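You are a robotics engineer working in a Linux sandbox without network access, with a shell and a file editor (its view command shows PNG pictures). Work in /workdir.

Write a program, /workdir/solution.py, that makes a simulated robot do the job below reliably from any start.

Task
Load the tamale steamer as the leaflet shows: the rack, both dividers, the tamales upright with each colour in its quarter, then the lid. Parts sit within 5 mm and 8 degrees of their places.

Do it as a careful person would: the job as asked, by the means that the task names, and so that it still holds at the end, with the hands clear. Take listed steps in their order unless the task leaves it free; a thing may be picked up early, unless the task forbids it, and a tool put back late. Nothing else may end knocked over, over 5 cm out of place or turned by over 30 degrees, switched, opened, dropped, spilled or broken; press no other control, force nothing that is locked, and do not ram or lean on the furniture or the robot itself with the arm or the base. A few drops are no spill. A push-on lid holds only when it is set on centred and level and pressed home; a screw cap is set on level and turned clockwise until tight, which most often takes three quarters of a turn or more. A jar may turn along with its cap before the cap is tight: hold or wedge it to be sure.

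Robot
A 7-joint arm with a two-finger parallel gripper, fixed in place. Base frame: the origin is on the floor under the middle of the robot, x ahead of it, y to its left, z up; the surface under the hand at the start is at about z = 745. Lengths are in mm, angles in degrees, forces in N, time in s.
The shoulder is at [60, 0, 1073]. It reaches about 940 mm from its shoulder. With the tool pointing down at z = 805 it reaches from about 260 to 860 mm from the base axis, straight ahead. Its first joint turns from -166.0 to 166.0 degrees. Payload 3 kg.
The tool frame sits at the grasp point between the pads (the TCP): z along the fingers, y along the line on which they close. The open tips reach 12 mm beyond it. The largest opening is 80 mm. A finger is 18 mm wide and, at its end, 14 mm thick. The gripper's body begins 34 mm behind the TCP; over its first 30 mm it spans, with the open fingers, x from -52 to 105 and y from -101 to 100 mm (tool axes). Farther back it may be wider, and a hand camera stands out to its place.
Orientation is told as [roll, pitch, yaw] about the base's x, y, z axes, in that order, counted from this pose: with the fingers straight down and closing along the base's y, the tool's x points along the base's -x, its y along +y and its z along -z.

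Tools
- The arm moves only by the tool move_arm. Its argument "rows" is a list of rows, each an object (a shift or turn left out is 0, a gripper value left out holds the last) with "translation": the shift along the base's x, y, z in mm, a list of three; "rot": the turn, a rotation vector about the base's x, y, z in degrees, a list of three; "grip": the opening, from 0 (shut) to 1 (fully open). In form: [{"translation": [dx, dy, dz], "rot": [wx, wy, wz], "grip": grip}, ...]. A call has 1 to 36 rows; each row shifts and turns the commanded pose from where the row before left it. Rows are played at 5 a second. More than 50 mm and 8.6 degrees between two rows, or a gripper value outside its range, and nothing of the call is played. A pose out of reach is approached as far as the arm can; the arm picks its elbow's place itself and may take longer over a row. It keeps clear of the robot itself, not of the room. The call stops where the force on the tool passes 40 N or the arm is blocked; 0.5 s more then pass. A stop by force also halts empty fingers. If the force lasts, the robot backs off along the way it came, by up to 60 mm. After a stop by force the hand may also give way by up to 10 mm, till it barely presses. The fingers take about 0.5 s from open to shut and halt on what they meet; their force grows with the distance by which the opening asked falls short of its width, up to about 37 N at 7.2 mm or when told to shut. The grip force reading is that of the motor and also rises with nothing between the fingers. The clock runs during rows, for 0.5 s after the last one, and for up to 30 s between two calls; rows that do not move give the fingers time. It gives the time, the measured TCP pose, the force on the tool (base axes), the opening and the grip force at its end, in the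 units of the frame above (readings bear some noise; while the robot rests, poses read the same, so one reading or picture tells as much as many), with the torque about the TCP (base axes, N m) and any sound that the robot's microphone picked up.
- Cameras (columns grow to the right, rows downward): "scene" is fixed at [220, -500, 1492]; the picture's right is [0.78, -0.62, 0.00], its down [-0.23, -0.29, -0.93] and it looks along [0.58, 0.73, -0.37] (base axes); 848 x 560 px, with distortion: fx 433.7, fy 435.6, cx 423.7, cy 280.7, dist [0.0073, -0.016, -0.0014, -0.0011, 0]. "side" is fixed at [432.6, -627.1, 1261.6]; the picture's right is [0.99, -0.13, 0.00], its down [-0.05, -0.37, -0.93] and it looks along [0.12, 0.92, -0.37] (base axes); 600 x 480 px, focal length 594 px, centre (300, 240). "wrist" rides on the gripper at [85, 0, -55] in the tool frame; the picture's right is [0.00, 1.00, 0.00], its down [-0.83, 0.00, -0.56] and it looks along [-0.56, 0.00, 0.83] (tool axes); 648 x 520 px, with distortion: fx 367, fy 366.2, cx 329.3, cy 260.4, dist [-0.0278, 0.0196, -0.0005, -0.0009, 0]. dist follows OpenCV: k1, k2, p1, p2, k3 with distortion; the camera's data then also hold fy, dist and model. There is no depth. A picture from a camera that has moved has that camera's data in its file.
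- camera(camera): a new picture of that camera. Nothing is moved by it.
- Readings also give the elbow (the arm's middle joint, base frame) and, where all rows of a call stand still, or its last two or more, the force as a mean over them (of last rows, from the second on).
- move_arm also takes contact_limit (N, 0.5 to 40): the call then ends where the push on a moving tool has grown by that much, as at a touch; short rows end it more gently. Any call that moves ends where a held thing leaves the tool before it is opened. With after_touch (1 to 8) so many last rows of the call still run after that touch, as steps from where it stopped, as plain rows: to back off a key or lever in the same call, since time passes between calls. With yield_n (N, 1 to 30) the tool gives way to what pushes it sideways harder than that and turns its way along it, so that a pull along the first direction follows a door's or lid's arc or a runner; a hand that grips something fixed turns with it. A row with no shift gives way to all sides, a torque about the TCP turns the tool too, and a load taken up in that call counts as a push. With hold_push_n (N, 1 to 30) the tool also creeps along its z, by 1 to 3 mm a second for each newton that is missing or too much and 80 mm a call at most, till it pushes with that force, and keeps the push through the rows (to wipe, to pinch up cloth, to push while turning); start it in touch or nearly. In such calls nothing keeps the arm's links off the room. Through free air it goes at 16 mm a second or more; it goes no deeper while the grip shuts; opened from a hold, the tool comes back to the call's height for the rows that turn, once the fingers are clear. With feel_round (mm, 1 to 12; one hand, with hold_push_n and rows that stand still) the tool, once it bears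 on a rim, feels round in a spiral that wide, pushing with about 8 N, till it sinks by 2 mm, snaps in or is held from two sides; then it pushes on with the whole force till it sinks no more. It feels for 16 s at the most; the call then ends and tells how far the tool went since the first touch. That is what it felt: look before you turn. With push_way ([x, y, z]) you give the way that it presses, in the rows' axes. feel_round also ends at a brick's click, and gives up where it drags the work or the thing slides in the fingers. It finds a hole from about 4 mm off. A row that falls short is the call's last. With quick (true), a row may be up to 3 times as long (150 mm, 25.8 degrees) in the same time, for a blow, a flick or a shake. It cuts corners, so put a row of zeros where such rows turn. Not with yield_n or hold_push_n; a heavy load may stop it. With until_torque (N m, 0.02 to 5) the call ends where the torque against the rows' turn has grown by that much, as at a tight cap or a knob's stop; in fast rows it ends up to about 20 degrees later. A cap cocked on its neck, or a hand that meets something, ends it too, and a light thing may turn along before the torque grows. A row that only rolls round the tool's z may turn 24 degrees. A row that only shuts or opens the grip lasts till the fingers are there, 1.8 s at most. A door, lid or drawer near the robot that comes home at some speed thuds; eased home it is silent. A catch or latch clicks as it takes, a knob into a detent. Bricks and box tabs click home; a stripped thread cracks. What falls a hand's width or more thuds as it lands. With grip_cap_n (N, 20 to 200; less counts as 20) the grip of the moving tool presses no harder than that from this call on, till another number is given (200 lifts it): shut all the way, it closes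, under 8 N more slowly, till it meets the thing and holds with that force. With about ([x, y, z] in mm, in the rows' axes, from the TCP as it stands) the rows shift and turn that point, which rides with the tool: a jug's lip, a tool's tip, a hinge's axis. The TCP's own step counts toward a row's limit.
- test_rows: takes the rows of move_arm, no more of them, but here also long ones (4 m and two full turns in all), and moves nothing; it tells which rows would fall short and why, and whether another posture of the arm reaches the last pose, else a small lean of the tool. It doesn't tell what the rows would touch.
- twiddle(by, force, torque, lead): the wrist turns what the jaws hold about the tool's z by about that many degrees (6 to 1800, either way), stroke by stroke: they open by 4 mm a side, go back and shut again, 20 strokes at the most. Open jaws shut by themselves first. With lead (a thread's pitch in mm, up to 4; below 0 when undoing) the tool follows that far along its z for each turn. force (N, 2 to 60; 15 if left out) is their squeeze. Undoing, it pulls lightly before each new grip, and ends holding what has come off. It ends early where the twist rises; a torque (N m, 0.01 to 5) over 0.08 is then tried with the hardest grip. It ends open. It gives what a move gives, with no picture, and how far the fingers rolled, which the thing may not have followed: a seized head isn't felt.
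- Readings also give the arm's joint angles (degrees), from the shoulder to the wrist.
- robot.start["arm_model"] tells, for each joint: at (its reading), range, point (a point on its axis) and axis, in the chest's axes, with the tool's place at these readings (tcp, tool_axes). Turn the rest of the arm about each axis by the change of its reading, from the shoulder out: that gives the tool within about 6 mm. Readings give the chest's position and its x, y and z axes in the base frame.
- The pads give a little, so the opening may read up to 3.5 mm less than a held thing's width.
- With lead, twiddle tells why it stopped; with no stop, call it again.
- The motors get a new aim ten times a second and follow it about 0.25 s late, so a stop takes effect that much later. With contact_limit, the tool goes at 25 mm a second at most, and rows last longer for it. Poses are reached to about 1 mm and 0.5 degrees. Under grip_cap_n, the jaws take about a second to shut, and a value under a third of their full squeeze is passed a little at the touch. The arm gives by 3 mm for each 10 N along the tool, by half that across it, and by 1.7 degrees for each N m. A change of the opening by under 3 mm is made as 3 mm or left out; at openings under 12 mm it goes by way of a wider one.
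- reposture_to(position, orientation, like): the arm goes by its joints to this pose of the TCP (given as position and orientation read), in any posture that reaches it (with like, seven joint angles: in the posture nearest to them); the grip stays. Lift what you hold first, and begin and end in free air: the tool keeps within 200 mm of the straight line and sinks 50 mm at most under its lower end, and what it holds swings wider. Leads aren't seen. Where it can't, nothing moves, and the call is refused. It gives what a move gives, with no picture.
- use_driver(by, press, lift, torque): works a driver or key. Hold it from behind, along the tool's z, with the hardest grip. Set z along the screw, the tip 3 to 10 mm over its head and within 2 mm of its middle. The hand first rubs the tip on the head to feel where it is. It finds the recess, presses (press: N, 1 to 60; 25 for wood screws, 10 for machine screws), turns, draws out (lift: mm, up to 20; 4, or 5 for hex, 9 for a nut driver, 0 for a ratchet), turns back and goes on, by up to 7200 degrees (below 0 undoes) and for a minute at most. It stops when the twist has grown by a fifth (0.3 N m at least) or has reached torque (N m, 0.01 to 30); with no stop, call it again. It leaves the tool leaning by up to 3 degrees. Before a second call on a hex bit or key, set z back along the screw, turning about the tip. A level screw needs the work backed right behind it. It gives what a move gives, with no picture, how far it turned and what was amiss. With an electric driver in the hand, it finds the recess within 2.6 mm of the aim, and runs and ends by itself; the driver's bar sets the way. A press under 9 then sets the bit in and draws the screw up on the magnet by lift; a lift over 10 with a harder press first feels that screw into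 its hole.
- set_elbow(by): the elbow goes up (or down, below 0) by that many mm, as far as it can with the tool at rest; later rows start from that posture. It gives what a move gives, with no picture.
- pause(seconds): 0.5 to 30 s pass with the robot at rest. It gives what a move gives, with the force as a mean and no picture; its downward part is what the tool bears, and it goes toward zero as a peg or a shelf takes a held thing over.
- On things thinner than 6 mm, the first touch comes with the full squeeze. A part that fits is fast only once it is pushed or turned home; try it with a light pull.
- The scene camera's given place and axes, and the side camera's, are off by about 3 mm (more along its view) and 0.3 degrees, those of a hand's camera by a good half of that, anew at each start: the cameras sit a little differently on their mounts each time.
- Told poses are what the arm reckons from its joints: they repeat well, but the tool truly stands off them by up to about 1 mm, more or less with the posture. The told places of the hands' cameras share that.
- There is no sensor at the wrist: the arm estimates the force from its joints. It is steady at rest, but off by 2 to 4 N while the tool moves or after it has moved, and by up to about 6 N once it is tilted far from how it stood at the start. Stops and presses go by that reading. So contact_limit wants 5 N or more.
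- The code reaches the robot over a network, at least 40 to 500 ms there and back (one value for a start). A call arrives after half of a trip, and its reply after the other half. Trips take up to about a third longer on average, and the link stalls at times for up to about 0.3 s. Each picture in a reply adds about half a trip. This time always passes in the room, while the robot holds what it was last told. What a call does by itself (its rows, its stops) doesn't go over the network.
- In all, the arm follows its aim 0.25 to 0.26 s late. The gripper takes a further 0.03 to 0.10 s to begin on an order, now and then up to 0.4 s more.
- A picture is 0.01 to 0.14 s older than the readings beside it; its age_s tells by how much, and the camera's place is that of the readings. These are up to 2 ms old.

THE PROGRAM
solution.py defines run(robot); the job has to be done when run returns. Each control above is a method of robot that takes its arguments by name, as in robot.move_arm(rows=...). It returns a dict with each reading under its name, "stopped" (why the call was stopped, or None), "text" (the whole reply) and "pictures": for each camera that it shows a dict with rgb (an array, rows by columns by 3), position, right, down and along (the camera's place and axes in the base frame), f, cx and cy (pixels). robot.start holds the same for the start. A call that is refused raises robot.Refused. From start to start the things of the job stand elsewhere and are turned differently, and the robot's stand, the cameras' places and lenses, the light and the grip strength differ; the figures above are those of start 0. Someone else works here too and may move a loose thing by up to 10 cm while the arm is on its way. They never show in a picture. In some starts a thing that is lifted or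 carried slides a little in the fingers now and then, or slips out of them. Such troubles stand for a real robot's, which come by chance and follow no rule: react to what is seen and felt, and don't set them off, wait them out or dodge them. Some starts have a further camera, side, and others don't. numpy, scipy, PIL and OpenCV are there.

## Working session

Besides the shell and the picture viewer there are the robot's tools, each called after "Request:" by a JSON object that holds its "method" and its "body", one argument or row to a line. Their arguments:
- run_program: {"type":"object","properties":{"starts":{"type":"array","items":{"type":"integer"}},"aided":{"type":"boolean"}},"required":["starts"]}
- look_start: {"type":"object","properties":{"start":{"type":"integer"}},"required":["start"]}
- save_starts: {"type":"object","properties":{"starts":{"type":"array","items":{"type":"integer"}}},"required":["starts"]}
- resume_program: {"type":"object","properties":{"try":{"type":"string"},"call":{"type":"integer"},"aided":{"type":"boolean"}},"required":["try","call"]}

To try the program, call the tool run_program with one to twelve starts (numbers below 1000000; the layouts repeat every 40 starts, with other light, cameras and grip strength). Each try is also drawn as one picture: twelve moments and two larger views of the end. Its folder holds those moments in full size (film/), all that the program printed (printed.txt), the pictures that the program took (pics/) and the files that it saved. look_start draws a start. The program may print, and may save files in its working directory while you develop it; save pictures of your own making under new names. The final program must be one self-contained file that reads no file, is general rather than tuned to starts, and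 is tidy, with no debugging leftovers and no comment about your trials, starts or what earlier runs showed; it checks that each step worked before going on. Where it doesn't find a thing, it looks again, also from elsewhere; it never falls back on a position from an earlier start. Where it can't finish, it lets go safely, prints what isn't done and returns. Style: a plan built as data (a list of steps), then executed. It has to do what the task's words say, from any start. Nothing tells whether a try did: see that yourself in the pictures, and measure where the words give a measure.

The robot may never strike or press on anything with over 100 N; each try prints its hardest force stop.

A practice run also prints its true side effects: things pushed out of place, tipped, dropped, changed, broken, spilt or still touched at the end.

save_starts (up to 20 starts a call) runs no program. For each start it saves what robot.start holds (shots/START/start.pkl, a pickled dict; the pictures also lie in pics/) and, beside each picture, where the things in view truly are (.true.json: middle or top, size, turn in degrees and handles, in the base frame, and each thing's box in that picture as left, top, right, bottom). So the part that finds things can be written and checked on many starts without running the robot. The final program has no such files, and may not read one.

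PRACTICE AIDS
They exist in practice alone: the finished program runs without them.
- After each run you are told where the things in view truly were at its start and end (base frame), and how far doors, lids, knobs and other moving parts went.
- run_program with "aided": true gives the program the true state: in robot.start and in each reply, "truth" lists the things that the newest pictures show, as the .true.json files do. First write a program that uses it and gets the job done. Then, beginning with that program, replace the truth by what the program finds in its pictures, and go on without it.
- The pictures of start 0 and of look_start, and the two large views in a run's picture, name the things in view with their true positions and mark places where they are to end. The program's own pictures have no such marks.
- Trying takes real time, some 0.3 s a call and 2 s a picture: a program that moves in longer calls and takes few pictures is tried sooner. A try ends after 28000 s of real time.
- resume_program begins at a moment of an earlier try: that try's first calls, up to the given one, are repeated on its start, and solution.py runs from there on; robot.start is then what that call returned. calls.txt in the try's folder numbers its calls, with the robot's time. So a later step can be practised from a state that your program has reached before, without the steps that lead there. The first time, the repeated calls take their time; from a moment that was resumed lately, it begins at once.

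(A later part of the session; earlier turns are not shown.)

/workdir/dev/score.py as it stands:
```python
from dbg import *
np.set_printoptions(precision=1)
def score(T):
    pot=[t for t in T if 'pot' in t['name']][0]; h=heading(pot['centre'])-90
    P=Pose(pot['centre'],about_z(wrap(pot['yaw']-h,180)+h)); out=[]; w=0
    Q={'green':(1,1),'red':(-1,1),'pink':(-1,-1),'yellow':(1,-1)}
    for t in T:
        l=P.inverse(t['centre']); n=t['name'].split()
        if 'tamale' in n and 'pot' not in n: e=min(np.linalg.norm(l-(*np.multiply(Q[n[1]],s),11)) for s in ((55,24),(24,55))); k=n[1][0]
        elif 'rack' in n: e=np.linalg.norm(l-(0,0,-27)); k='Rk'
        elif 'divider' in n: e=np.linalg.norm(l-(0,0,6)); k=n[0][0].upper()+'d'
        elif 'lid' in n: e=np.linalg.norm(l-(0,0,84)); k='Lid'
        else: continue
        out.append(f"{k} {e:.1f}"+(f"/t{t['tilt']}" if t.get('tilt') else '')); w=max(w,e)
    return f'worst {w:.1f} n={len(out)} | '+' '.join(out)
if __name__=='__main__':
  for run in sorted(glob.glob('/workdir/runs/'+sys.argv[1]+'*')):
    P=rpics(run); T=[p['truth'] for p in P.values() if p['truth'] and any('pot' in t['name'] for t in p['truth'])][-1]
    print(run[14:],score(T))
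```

```bash
cd /workdir; ls runs | tail -15; cd dev; python3 score.py 036 2>&1 | tail -20; grep -v '^  mv\|^world' ../runs/036_start31/log.txt | cut -c1-220 | tail -120
```

```text
034_start70
034_start71
034_start79
034_start9
035_start71
036_start16
036_start18
036_start20
036_start22
036_start24
036_start31
036_start35
036_start36
036_start71
036_start8
036_start16 worst 3.2 n=12 | Rk 2.2 Ld 2.2 Ud 1.4 g 1.5 g 1.0 r 1.0 r 1.3 p 2.0 p 3.2 y 0.2 y 1.0 Lid 1.4
036_start18 worst 2.9 n=12 | Rk 1.0 Ld 1.0 Ud 1.4 g 2.9 g 1.1 r 1.6 r 1.0 p 2.0 p 1.1 y 0.5 y 2.1 Lid 2.0
036_start20 worst 2.2 n=12 | Rk 2.2 Ld 1.0 Ud 0.0 g 0.7 g 0.6 r 0.7 r 1.7 p 0.7 p 1.6 y 0.8 y 0.8 Lid 0.0
036_start22 worst 2.2 n=12 | Rk 1.4 Ld 1.4 Ud 2.2 g 0.2 g 2.1 r 0.9 r 2.1 p 0.9 p 1.9 y 0.2 y 0.9 Lid 2.0
036_start24 worst 2.4 n=12 | Rk 2.2 Ld 2.2 Ud 1.4 g 0.5 g 2.4 r 1.1 r 1.9 p 1.2 p 1.0 y 1.2 y 0.2 Lid 1.4
036_start31 worst 2.9 n=12 | Rk 2.2 Ld 2.2 Ud 2.2 g 1.9 g 1.4 r 2.9 r 2.1 p 1.1 p 1.1 y 0.2 y 1.1 Lid 2.0
036_start35 worst 2.0 n=12 | Rk 1.0 Ld 1.0 Ud 2.0 g 1.3 g 0.5 r 0.9 r 1.5 p 1.6 p 0.1 y 0.9 y 0.5 Lid 1.4
036_start36 worst 2.5 n=12 | Rk 2.2 Ld 2.2 Ud 2.2 g 0.9 g 0.5 r 0.5 r 1.9 p 2.3 p 2.5 y 0.1 y 0.5 Lid 0.0
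036_start71 worst 2.0 n=12 | Rk 2.0 Ld 1.0 Ud 1.4 g 0.9 g 0.2 r 0.2 r 0.9 p 0.9 p 1.1 y 0.2 y 1.1 Lid 1.4
036_start8 worst 358.2 n=12 | Rk 0.0 Ld 340.1/t105 Ud 358.2 g 355.4 g 250.9 r 263.3/t90 r 160.7 p 159.1 p 113.9 y 118.4 y 262.9 Lid 349.5
[318] grip yellow tamale stand [0. 0. 0.] 14.94 [ 0.  0. 78.] D343 bend10 roll64 tw-21
[319]   mv [402.5 -21.4 955.8] err [15.4 69.1 77. ] 29.24 F [0.9 1.6 2.2] gap 80.00 q [ 13 -34 -26 174  37  24  63] D224 bend27 roll34 tw-54   
[320]   mv [387.2 -90.8 879.3] err [ 0.1 -0.3  0.5] 0.45 F [0.9 2.4 1.3] gap 80.00 q [ 31 -19 -62 167  70  29  38] D256 bend27 roll49 tw-36   
[321] hover yellow tamale [486.4  14.2 764. ] yaw 0.0 tilt 90.0 | true [ 0.4 -0.8  1. ] dyaw 44.0 tilt 90 moved [0.8 1.2 0. ]
[322]   mv [387.1 -91.  879.3] err [-0.1 -0.2  0. ] 0.00 F [0.9 2.3 1.4] gap 51.90 q [ 31 -19 -62 167  70  29  38] D256 bend27 roll49 tw-36 {'grip': np.float64(52.0)}  
[323]   mv [467.4  -6.5 878.9] err [-0.1 -0.1 -0.4] 0.15 F [2.4 1.9 0.9] gap 51.90 q [ 50  -3 -58 157  96  34  37] D302 bend15 roll60 tw-42   
[324]   mv [467.9  -6.4 798.6] err [ 0.4  0.  -0.4] 0.17 F [1.7 1.7 1.4] gap 51.90 q [ 46  24 -53 153 114  55  28] D329 bend11 roll63 tw-28   
[325]   mv [467.   -5.1 764. ] err [ 0.   0.9 -0. ] 0.17 F [2.  2.7 3. ] gap 51.90 q [ 44  33 -48 151 119  61  25] D344 bend11 roll64 tw-23 {'contact_limit': 7.0}  
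[326]   mv [467.   -5.5 763.9] err [ 0.  -0.4 -0.1] 0.10 F [0.3 3.  2.6] gap 35.00 q [ 43  33 -48 151 119  61  25] D345 bend11 roll64 tw-23 {'grip': 0}  
[327]   mv [467.3  -6.1 794.4] err [-0.1 -0.2  0.5] 0.00 F [2.9 1.4 0.3] gap 35.00 q [ 46  25 -52 153 114  56  27] D331 bend11 roll63 tw-28   
[329]   mv [516.4  -3.7 990.7] err [-145.    -6.5   98.7] 166.28 F [0.7 1.8 0.6] gap 35.00 q [ 41 -17 -49 148  34  38  30] D363 bend38 roll32 tw-22   
[330]   mv [651.8   2.4 990.9] err [-9.6 -0.4 98.9] 13.49 F [ 0.   1.4 -0.5] gap 35.00 q [  16   41  -33   77   36  109 -150] D648 bend71 roll14 tw140   
[331]   mv [661.2   2.6 892. ] err [-0.2 -0.2  0. ] 0.21 F [ 0.4  2.1 -1.5] gap 35.00 q [  12   51  -28   73   36  105 -165] D659 bend75 roll12 tw156   
[332] held yellow tamale [661.4   2.4 863.8] yaw -80.2 tilt 0.3 | true [0.4 0.4 1.8] dyaw -2.2 tilt 1 slid [ 0.3 -0.   0. ] [ 0.5 -0.   0. ]
[333]   mv [661.3   3.6 852.5] err [-0.   0.5  0.3] 0.35 F [0.7 2.2 0.2] gap 35.00 q [  11   54  -26   73   37  102 -166] D659 bend77 roll11 tw157   
[334]   mv [661.7   3.1 833.8] err [0.4 0.  9.6] 0.42 F [0.5 1.4 1.5] gap 35.00 q [  12   57  -27   71   38  102 -167] D663 bend78 roll11 tw157 {'contact_limit': 7.0} STOP stopped in row 6: the force on the tool changed 
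[335]   mv [661.7   3.  833.8] err [ 0.  -0.1  0. ] 0.10 F [0.7 1.4 0.4] gap 52.10 q [  12   57  -27   71   38  102 -167] D663 bend78 roll11 tw157 {'grip': 52}  
[336]   mv [661.1   3.1 879.2] err [-0.6  0.1  0.4] 0.14 F [1.5 1.4 1.1] gap 52.10 q [  12   53  -27   72   36  105 -165] D661 bend75 roll11 tw156   
[337] grip yellow tamale load [0. 0. 0.] 1.35 [ 0.  0. 99.] D514 bend37 roll0 tw150
[338]   mv [660.9   2.9 927.9] err [-0.5  0.1 -0.1] 0.24 F [0.6 1.9 1.9] gap 52.10 q [  38   24  -40  115   21   48 -164] D516 bend45 roll0 tw150   
[339]   mv [660.8   3.  928. ] err [-0.1  0.1  0.1] 0.00 F [0.8 1.9 2. ] gap 80.00 q [  38   24  -40  115   21   48 -164] D516 bend45 roll0 tw150 {'grip': 80.0}  
[340] hover yellow tamale [661.6   1.7 804. ] yaw 0.0 tilt 0.0 | true [ 0.6 -0.3  0. ] dyaw -12.0 tilt 0 moved [ 0.1 -1.1  0. ]
[341]   mv [660.8   3.1 928. ] err [0.  0.1 0. ] 0.00 F [0.7 2.  2.1] gap 52.10 q [  38   24  -40  115   21   48 -164] D516 bend45 roll0 tw150 {'grip': np.float64(52.0)}  
[342]   mv [661.1   2.  927.9] err [-0.5  0.3 -0.1] 0.24 F [1.4 2.5 1.2] gap 52.10 q [  38   24  -40  115   21   48 -164] D516 bend45 roll0 tw150   
[343]   mv [661.6   1.7 887.2] err [ 0.  -0.  -0.8] 0.24 F [3.6 1.8 1.9] gap 52.10 q [  36   29  -38  115   26   44 -167] D513 bend41 roll0 tw150   
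[344]   mv [661.8   1.4 853.1] err [ 0.2 -0.3  0.1] 0.33 F [1.3 2.  1.9] gap 52.10 q [  34   33  -35  115   28   41 -168] D515 bend38 roll0 tw150 {'contact_limit': 7.0}  
[345]   mv [661.8   1.5 853.3] err [0.  0.1 0.2] 0.00 F [1.5 2.4 2.5] gap 29.60 q [  34   33  -35  115   28   41 -168] D515 bend38 roll0 tw150 {'grip': 0}  
[346]   mv [661.7   1.8 883. ] err [-0.1  0.3 -0.3] 0.00 F [ 1.7  1.8 -1.8] gap 29.60 q [  35   29  -36  115   25   44 -166] D515 bend41 roll0 tw150   
[347] seat 30.00 2.60 room 3.13 D410 bend30 roll2 tw99
[348]   mv [ 480.7  279.9 1010.5] err [-0.2  0.6 -0.1] 0.47 F [2.3 1.  0.8] gap 29.60 q [ 62  -4 -27 133  -5  49 -98] D433 bend48 roll2 tw100   
[349] held yellow tamale [482.9 280.  961.5] yaw -14.4 tilt 3.3 | true [-0.1  0.  -0.5] dyaw -12.4 tilt 3 slid [-0.3 -0.   0. ] [ 0.8 -0.   0. ]
[349] pot [462.7 335.3 821.5] yaw -44.8 tilt 0.0 | true [-0.3 -0.7  0.5] dyaw 0.2 tilt 0 moved [-0.5  0.3  0. ] q 0.63
[350] seat 30.00 2.60 room 2.86 D413 bend31 roll2 tw99
[351]   mv [ 481.8  279.7 1010.4] err [ 0.2  0.2 -0.1] 0.54 F [1.4 0.9 1. ] gap 29.60 q [ 62  -4 -27 133  -5  50 -98] D437 bend50 roll2 tw100   
[352]   mv [482.5 279.4 887.7] err [ 0.9 -0.1  0.6] 0.35 F [1.4 0.7 0.4] gap 29.60 q [  64   12  -30  137    7   32 -106] D414 bend32 roll2 tw98 {'contact_limit': 7.0}  
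[353]   mv [482.2 279.3 887.8] err [-0.3 -0.1  0.1] 0.10 F [0.9 1.7 1.1] gap 34.80 q [  64   11  -30  137    7   32 -106] D414 bend31 roll2 tw98 {'grip': 35.0}  
[354]   mv [482.2 279.5 933.1] err [0.  0.2 0.3] 0.00 F [1.2 1.8 0.3] gap 34.80 q [  65    5  -31  136    1   38 -102] D418 bend38 roll2 tw99   
[356]   mv [ 486.9  356.9 1037.8] err [ 0.1  0.4 -0.5] 0.35 F [ 1.7  2.5 -0.9] gap 34.80 q [ 69  27 -36  89  12 100  -9] D616 bend82 roll0 tw-0   
[357]   mv [ 486.9  356.8 1037.7] err [ 0.  -0.1 -0.1] 0.00 F [ 1.5  2.3 -0.8] gap 80.00 q [ 69  27 -36  89  12 100  -9] D616 bend82 roll0 tw-0 {'grip': 80.0}  
[358] pot [463.3 335.  821.5] yaw -44.8 tilt 0.0 | true [ 0.3 -1.   0.5] dyaw 0.2 tilt 0 moved [ 0.1 -0.1  0. ] q 0.76
[358] check yellow tamale [489.4 275.8 832.5] yaw 0.0 tilt 0.0 | true [ 0.4 -2.2  0.5] dyaw 4.0 tilt 0 inpot [ 60.2 -23.6  28.5] 44.8
[358] SETBACK the yellow tamale does not sit in its place
[359]   mv [ 487.   357.  1077.9] err [0.1 0.2 0.2] 0.00 F [0.6 2.  1.1] gap 80.00 q [ 70  26 -38  85  12 105  -9] D630 bend76 roll0 tw-0   
[360] elbow [57.7, 23.6, -22.2, 84.7, 6.3, 104.1, -5.0]
[362]   mv [ 509.   289.8 1062.1] err [-0.6 -0.9  0.4] 0.12 F [0.1 2.1 0.2] gap 80.00 q [ 54  20 -25  92   6 100  -5] D605 bend80 roll0 tw-0   
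[363] relocated yellow tamale [490.5 277.3 832.5] yaw 0.0 tilt 0.0 | true [ 1.5 -0.7  0.5] dyaw 4.0 tilt 0
[365]   mv [ 487.   356.9 1038. ] err [ 0.1  0.5 -0.3] 0.45 F [ 0.5  1.7 -0.9] gap 80.00 q [ 56  25 -20  88   6 100  -5] D619 bend81 roll0 tw-0   
[366] pot [463.3 334.5 821.5] yaw -44.9 tilt 0.0 | true [ 0.3 -1.5  0.5] dyaw 0.1 tilt 0 moved [ 0.  -0.5  0. ] q 0.76
[368]   mv [ 486.8  355.4 1037.6] err [-0.1 -0.5 -0.7] 0.23 F [ 1.2  2.4 -0.6] gap 80.00 q [ 56  24 -20  89   6  99  -5] D616 bend81 roll0 tw0   
[369] pot [463.5 334.9 821.5] yaw -44.8 tilt 0.0 | true [ 0.5 -1.1  0.5] dyaw 0.2 tilt 0 moved [0.2 0.4 0. ] q 0.78
[369] check yellow tamale [490.4 275.9 832.5] yaw 0.0 tilt 0.0 | true [ 1.4 -2.1  0.5] dyaw 4.0 tilt 0 inpot [ 60.6 -22.8  28.5] 44.8
[370] grip yellow tamale load [0. 0. 0.] 31.06 [  1.7  -3.6 103.5] D423 bend34 roll0 tw83
[371]   mv [492.3 272.2 961.5] err [ 0.2 -0.1  0.5] 0.30 F [0.5 1.2 0.2] gap 80.00 q [ 48   2 -16 133   1  44 -84] D434 bend45 roll0 tw83   
[372] hover yellow tamale [488.7 277.2 832.5] yaw 0.0 tilt 0.0 | true [-0.3 -0.8  0.5] dyaw 4.0 tilt 0 moved [-1.7  1.2  0. ]
[373]   mv [492.2 272.3 961.3] err [-0.1  0.1 -0.2] 0.00 F [0.4 1.5 0.1] gap 35.10 q [ 48   2 -16 133   1  44 -84] D434 bend45 roll0 tw83 {'grip': np.float64(35.0)}  
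[374]   mv [490.9 273.3 961.6] err [ 0.5 -0.2  0.3] 0.37 F [1.1 1.3 1. ] gap 35.10 q [ 48   2 -16 133   1  44 -84] D433 bend45 roll0 tw83   
[375]   mv [490.8 273.7 920.7] err [ 0.4  0.2 -0.3] 0.54 F [0.8 1.4 1.4] gap 35.10 q [ 48   7 -15 135   2  38 -84] D425 bend38 roll0 tw82   
[376]   mv [489.3 274.  885.8] err [-1.1  0.5 -0.2] 0.30 F [0.1 2.2 0.6] gap 35.10 q [ 52  12 -18 136   7  33 -87] D421 bend33 roll0 tw82 {'contact_limit': 7.0}  
[377]   mv [490.3 274.3 886. ] err [1.  0.3 0.2] 0.00 F [1.5 1.5 1.4] gap 27.90 q [ 51  12 -18 136   7  33 -87] D422 bend33 roll0 tw82 {'grip': 0}  
[378]   mv [490.1 273.7 916. ] err [-0.2 -0.6  0. ] 0.00 F [1.  0.9 0.2] gap 27.90 q [ 52   8 -19 135   4  38 -85] D424 bend38 roll0 tw82   
[379] seat 42.00 2.60 room 3.59 D424 bend35 roll3 tw84
[380]   mv [ 490.2  272.  1015.1] err [-0.2 -0.1  0.1] 0.37 F [2.  2.3 0.8] gap 27.90 q [ 50  -2 -19 130   2  53 -82] D450 bend53 roll2 tw82   
[381] held yellow tamale [487.3 276.7 961.8] yaw -2.6 tilt 2.3 | true [ 0.3 -0.3  0.8] dyaw 3.4 tilt 2 slid [ 0.6 -0.2  0. ] [ 0.5 -0.   0. ]
[381] pot [462.9 335.1 821.5] yaw -44.8 tilt 0.0 | true [-0.1 -0.9  0.5] dyaw 0.2 tilt 0 moved [-0.6  0.2  0. ] q 0.61
[382] seat 42.00 2.60 room 3.30 D427 bend35 roll3 tw84
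[383]   mv [ 490.1  272.2 1014.9] err [-0.3 -0.6 -0.2] 0.31 F [1.5 1.3 0.8] gap 27.90 q [ 50  -2 -19 130   2  54 -82] D452 bend54 roll2 tw83   
[384]   mv [490.2 272.2 887.6] err [-0.2 -0.6  0.2] 0.31 F [0.4 1.6 0.6] gap 27.90 q [ 48  12 -16 134  10  36 -88] D427 bend36 roll3 tw84 {'contact_limit': 7.0}  
[385]   mv [490.2 272.4 887.6] err [0.  0.2 0. ] 0.32 F [0.5 1.3 0.7] gap 35.00 q [ 48  12 -16 135  10  36 -88] D427 bend36 roll3 tw84 {'grip': 35.0}  
[386]   mv [490.3 272.2 932.8] err [ 0.1 -0.2  0.2] 0.00 F [ 0.8  1.8 -0.2] gap 35.00 q [ 48   6 -16 134   7  42 -85] D431 bend42 roll3 tw83   
[388]   mv [ 487.2  356.  1038.1] err [ 0.1 -0.3 -0.2] 0.48 F [ 0.4  3.1 -0.2] gap 35.00 q [ 58  25 -22  88   7 100  -6] D618 bend81 roll0 tw0   
[389]   mv [ 487.   356.2 1038. ] err [-0.2  0.2 -0.1] 0.40 F [ 1.   2.5 -0.8] gap 80.00 q [ 58  25 -22  88   7 100  -6] D618 bend81 roll0 tw-0 {'grip': 80.0}  
[390] pot [463.2 334.6 821.5] yaw -44.7 tilt 0.0 | true [ 0.2 -1.4  0.5] dyaw 0.3 tilt 0 moved [-0.3 -0.3  0. ] q 0.77
[390] check yellow tamale [485.8 276.7 832.5] yaw 0.0 tilt 0.0 | true [ 0.8 -2.3  0.5] dyaw 6.0 tilt 0 inpot [ 56.8 -25.3  28.5] 44.7
[390] == check all the tamales
[391] elbow [58.1, 25.1, -22.4, 88.5, 7.0, 99.6, -5.5]
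[393]   mv [ 487.1  355.3 1039. ] err [ 0.3 -0.7  0.7] 0.36 F [ 1.3  1.  -0.4] gap 80.00 q [ 58  25 -22  89   7  99  -5] D616 bend81 roll0 tw-0   
[394] pot [463.  334.7 821.5] yaw -44.8 tilt 0.0 | true [ 0.  -1.3  0.5] dyaw 0.2 tilt 0 moved [-0.1  0.1  0. ] q 0.77
[394] check green tamale [519.  356.  832.5] yaw 0.0 tilt 0.0 | true [ 0.  -0.   0.5] dyaw 37.0 tilt 0 inpot [24.8 54.5 28.5] 44.8
[396]   mv [ 486.6  356.4 1039.1] err [-0.   0.2  0.8] 0.36 F [ 2.   0.7 -0.5] gap 80.00 q [ 58  25 -22  89   7  99  -5] D616 bend81 roll0 tw-0   
[397] pot [463.1 334.8 821.5] yaw -44.8 tilt 0.0 | true [ 0.1 -1.2  0.5] dyaw 0.2 tilt 0 moved [0.1 0.  0. ] q 0.78
[397] check green tamale [519.2 312.6 832.5] yaw 0.0 tilt 0.0 | true [ 1.2 -0.4  0.5] dyaw 41.0 tilt 0 inpot [55.4 23.7 28.5] 44.8
[399]   mv [ 486.4  356.8 1037.7] err [-0.3  0.6 -0.6] 0.29 F [1.7 2.2 0.5] gap 80.00 q [ 58  25 -22  89   7  99  -6] D617 bend81 roll0 tw0   
[400] pot [463.3 334.8 821.5] yaw -44.8 tilt 0.0 | true [ 0.3 -1.2  0.5] dyaw 0.2 tilt 0 moved [ 0.1 -0.   0. ] q 0.77
[400] check red tamale [485.3 388.3 832.5] yaw 0.0 tilt 0.0 | true [ 0.3 -0.7  0.5] dyaw -41.0 tilt 0 inpot [-22.1  53.6  28.5] 44.8
[402]   mv [ 487.   355.6 1039.1] err [ 0.2 -0.6  0.8] 0.26 F [ 2.2  1.3 -0.4] gap 80.00 q [ 58  25 -22  89   7  99  -6] D617 bend81 roll0 tw0   
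[403] pot [463.1 334.6 821.5] yaw -44.8 tilt 0.0 | true [ 0.1 -1.4  0.5] dyaw 0.2 tilt 0 moved [-0.2 -0.2  0. ] q 0.77
[403] check red tamale [441.9 390.2 832.5] yaw 0.0 tilt 0.0 | true [-1.1 -0.8  0.5] dyaw -30.0 tilt 0 inpot [-54.2  24.5  28.5] 44.8
[405]   mv [ 486.6  355.7 1037.9] err [-0.1 -0.3 -0.4] 0.27 F [2.  2.8 0. ] gap 80.00 q [ 58  25 -22  89   7  99  -6] D616 bend81 roll0 tw0   
[406] pot [463.2 334.7 821.5] yaw -44.8 tilt 0.0 | true [ 0.2 -1.3  0.5] dyaw 0.2 tilt 0 moved [0.1 0.1 0. ] q 0.77
[406] check pink tamale [405.6 357.6 832.5] yaw 0.0 tilt 0.0 | true [-1.4 -1.4  0.5] dyaw -39.0 tilt 0 inpot [-57.  -24.3  28.5] 44.8
[408]   mv [ 486.6  356.3 1038.2] err [-0.2  0.2 -0.1] 0.34 F [1.4 2.6 0.3] gap 80.00 q [ 58  25 -22  89   7 100  -5] D618 bend81 roll0 tw-0   
[409] pot [463.2 334.7 821.5] yaw -44.8 tilt 0.0 | true [ 0.2 -1.3  0.5] dyaw 0.2 tilt 0 moved [-0.   0.1  0. ] q 0.78
[409] check pink tamale [405.7 311.2 832.5] yaw 0.0 tilt 0.0 | true [-1.3 -1.8  0.5] dyaw 21.0 tilt 0 inpot [-24.3 -57.2  28.5] 44.8
[411]   mv [ 486.6  356.3 1038.1] err [-0.2  0.2 -0.2] 0.25 F [1.2 2.6 0.3] gap 80.00 q [ 58  25 -22  89   7 100  -5] D618 bend81 roll0 tw-0   
[412] pot [463.2 334.7 821.5] yaw -44.8 tilt 0.0 | true [ 0.2 -1.3  0.5] dyaw 0.2 tilt 0 moved [-0. -0.  0.] q 0.79
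[412] check yellow tamale [485.1 276.5 832.5] yaw 0.0 tilt 0.0 | true [ 0.1 -2.5  0.5] dyaw 6.0 tilt 0 inpot [ 56.5 -25.9  28.5] 44.8
[414]   mv [ 487.4  356.  1038.8] err [ 0.7 -0.1  0.5] 0.27 F [2.1 3.  1.4] gap 80.00 q [ 58  25 -22  89   7  99  -5] D618 bend81 roll0 tw-0   
[415] pot [463.4 334.8 821.5] yaw -44.9 tilt 0.0 | true [ 0.4 -1.2  0.5] dyaw 0.1 tilt 0 moved [0.2 0.1 0. ] q 0.77
[415] check yellow tamale [441.2 277.8 832.5] yaw 0.0 tilt 0.0 | true [ 0.2 -2.2  0.5] dyaw -43.0 tilt 0 inpot [ 24.5 -56.   28.5] 44.9
[415] == put the lid on
[416] elbow [58.0, 24.9, -22.3, 88.7, 7.0, 99.4, -5.3]
[417] grip lid load [0. 0. 0.] 1.78 [ 0.  0. 43.] D569 bend35 roll0 tw32
[418]   mv [697.2 151.  876.4] err [-0.3  0.2 -0.4] 0.35 F [2.6 0.5 1.5] gap 80.00 q [ 36  34 -25 104  20  44 -44] D561 bend42 roll0 tw32   
[419] hover lid [705.3 153.5 777.5] yaw 0.0 tilt 0.0 | true [1.3 0.5 0.5] dyaw -39.0 tilt 0 moved [4.8 1.6 0.9]
[420]   mv [697.2 151.3 876.6] err [0.  0.3 0.2] 0.00 F [2.4 0.5 1.5] gap 51.90 q [ 36  34 -25 104  20  44 -44] D561 bend42 roll0 tw32 {'grip': np.float64(52.0)}  
[421]   mv [705.2 153.  876.7] err [-0.1 -0.5  0.1] 0.37 F [2.7 2.  1.6] gap 51.90 q [ 27  34 -16 101  12  47 -84] D576 bend46 roll0 tw76   
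[422]   mv [705.4 153.  831.8] err [ 0.1 -0.5 -0.2] 0.47 F [0.4 2.  1.7] gap 51.90 q [ 27  39 -15 100  14  43 -86] D577 bend42 roll0 tw77   
[423]   mv [705.6 153.7 797. ] err [0.3 0.2 0. ] 0.37 F [1.5 1.7 0.7] gap 51.90 q [ 26  43 -14  99  15  40 -85] D580 bend39 roll0 tw76 {'contact_limit': 7.0}  
[424]   mv [705.4 153.6 796.8] err [-0.2 -0.1 -0.2] 0.10 F [-0.3  3.   5.6] gap 31.20 q [ 26  43 -14  99  15  40 -85] D581 bend39 roll0 tw76 {'grip': 0}  
[425]   mv [704.8 153.7 827.5] err [-0.6  0.1  0.7] 0.10 F [ 0.4  1.4 -2.9] gap 31.00 q [ 27  40 -15 100  14  42 -84] D577 bend41 roll0 tw76   
[427]   mv [463.5 334.9 954.5] err [0.1 0.1 0.5] 0.56 F [ 1.5  1.9 -2.4] gap 31.00 q [ 49   5 -10 131   2  44 -37] D444 bend44 roll0 tw36   
[428] held lid [464.2 335.3 938.7] yaw -14.5 tilt 0.7 | true [0.2 0.3 3.7] dyaw -38.5 tilt 1 slid [-0.3 -0.6 -3.7] [ 0.  -0.3 -0. ]
[429]   mv [462.5 334.9 954.5] err [-0.2  0.3  0. ] 0.34 F [ 1.1  1.6 -3. ] gap 31.00 q [ 49   5 -10 131   1  44 -36] D444 bend44 roll0 tw35   
[430]   mv [463.4 334.9 924.6] err [ 0.7  0.3 10.8] 0.31 F [ 0.   2.  -0.7] gap 31.00 q [ 49   8  -9 132   2  40 -37] D441 bend40 roll0 tw35 {'contact_limit': 7.0} STOP stopped in row 9: the force on the tool changed by 
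[431]   mv [462.2 334.8 924.6] err [-1.2 -0.1  0. ] 0.50 F [0.6 2.6 0.9] gap 52.10 q [ 49   8  -9 132   1  40 -36] D440 bend40 roll0 tw35 {'grip': 52}  
[432]   mv [463.2 334.5 968.9] err [ 1.  -0.3 -0.7] 0.00 F [0.2 2.5 0.7] gap 52.10 q [ 48   4  -9 130   0  46 -35] D449 bend46 roll0 tw35   
[434]   mv [ 485.5  355.2 1059. ] err [-0.7 -0.3  0.7] 0.27 F [ 0.5  1.3 -0.2] gap 52.10 q [ 48  23 -10  87   3 102  -2] D622 bend78 roll0 tw-0   
[435]   mv [ 485.4  355.3 1058.9] err [-0.1  0.1 -0.1] 0.00 F [ 0.7  1.4 -0.4] gap 80.00 q [ 48  23 -10  87   3 102  -2] D622 bend78 roll0 tw-0 {'grip': 80.0}  
[436] check lid [463.6 333.6 906. ] yaw -14.9 tilt 0.2 | true [ 0.6 -0.4  1. ] dyaw -38.9 tilt 0 inpot [  1.   -0.6 128.5] 30.0
[436] end real 1184.37 cpu 85.91
```

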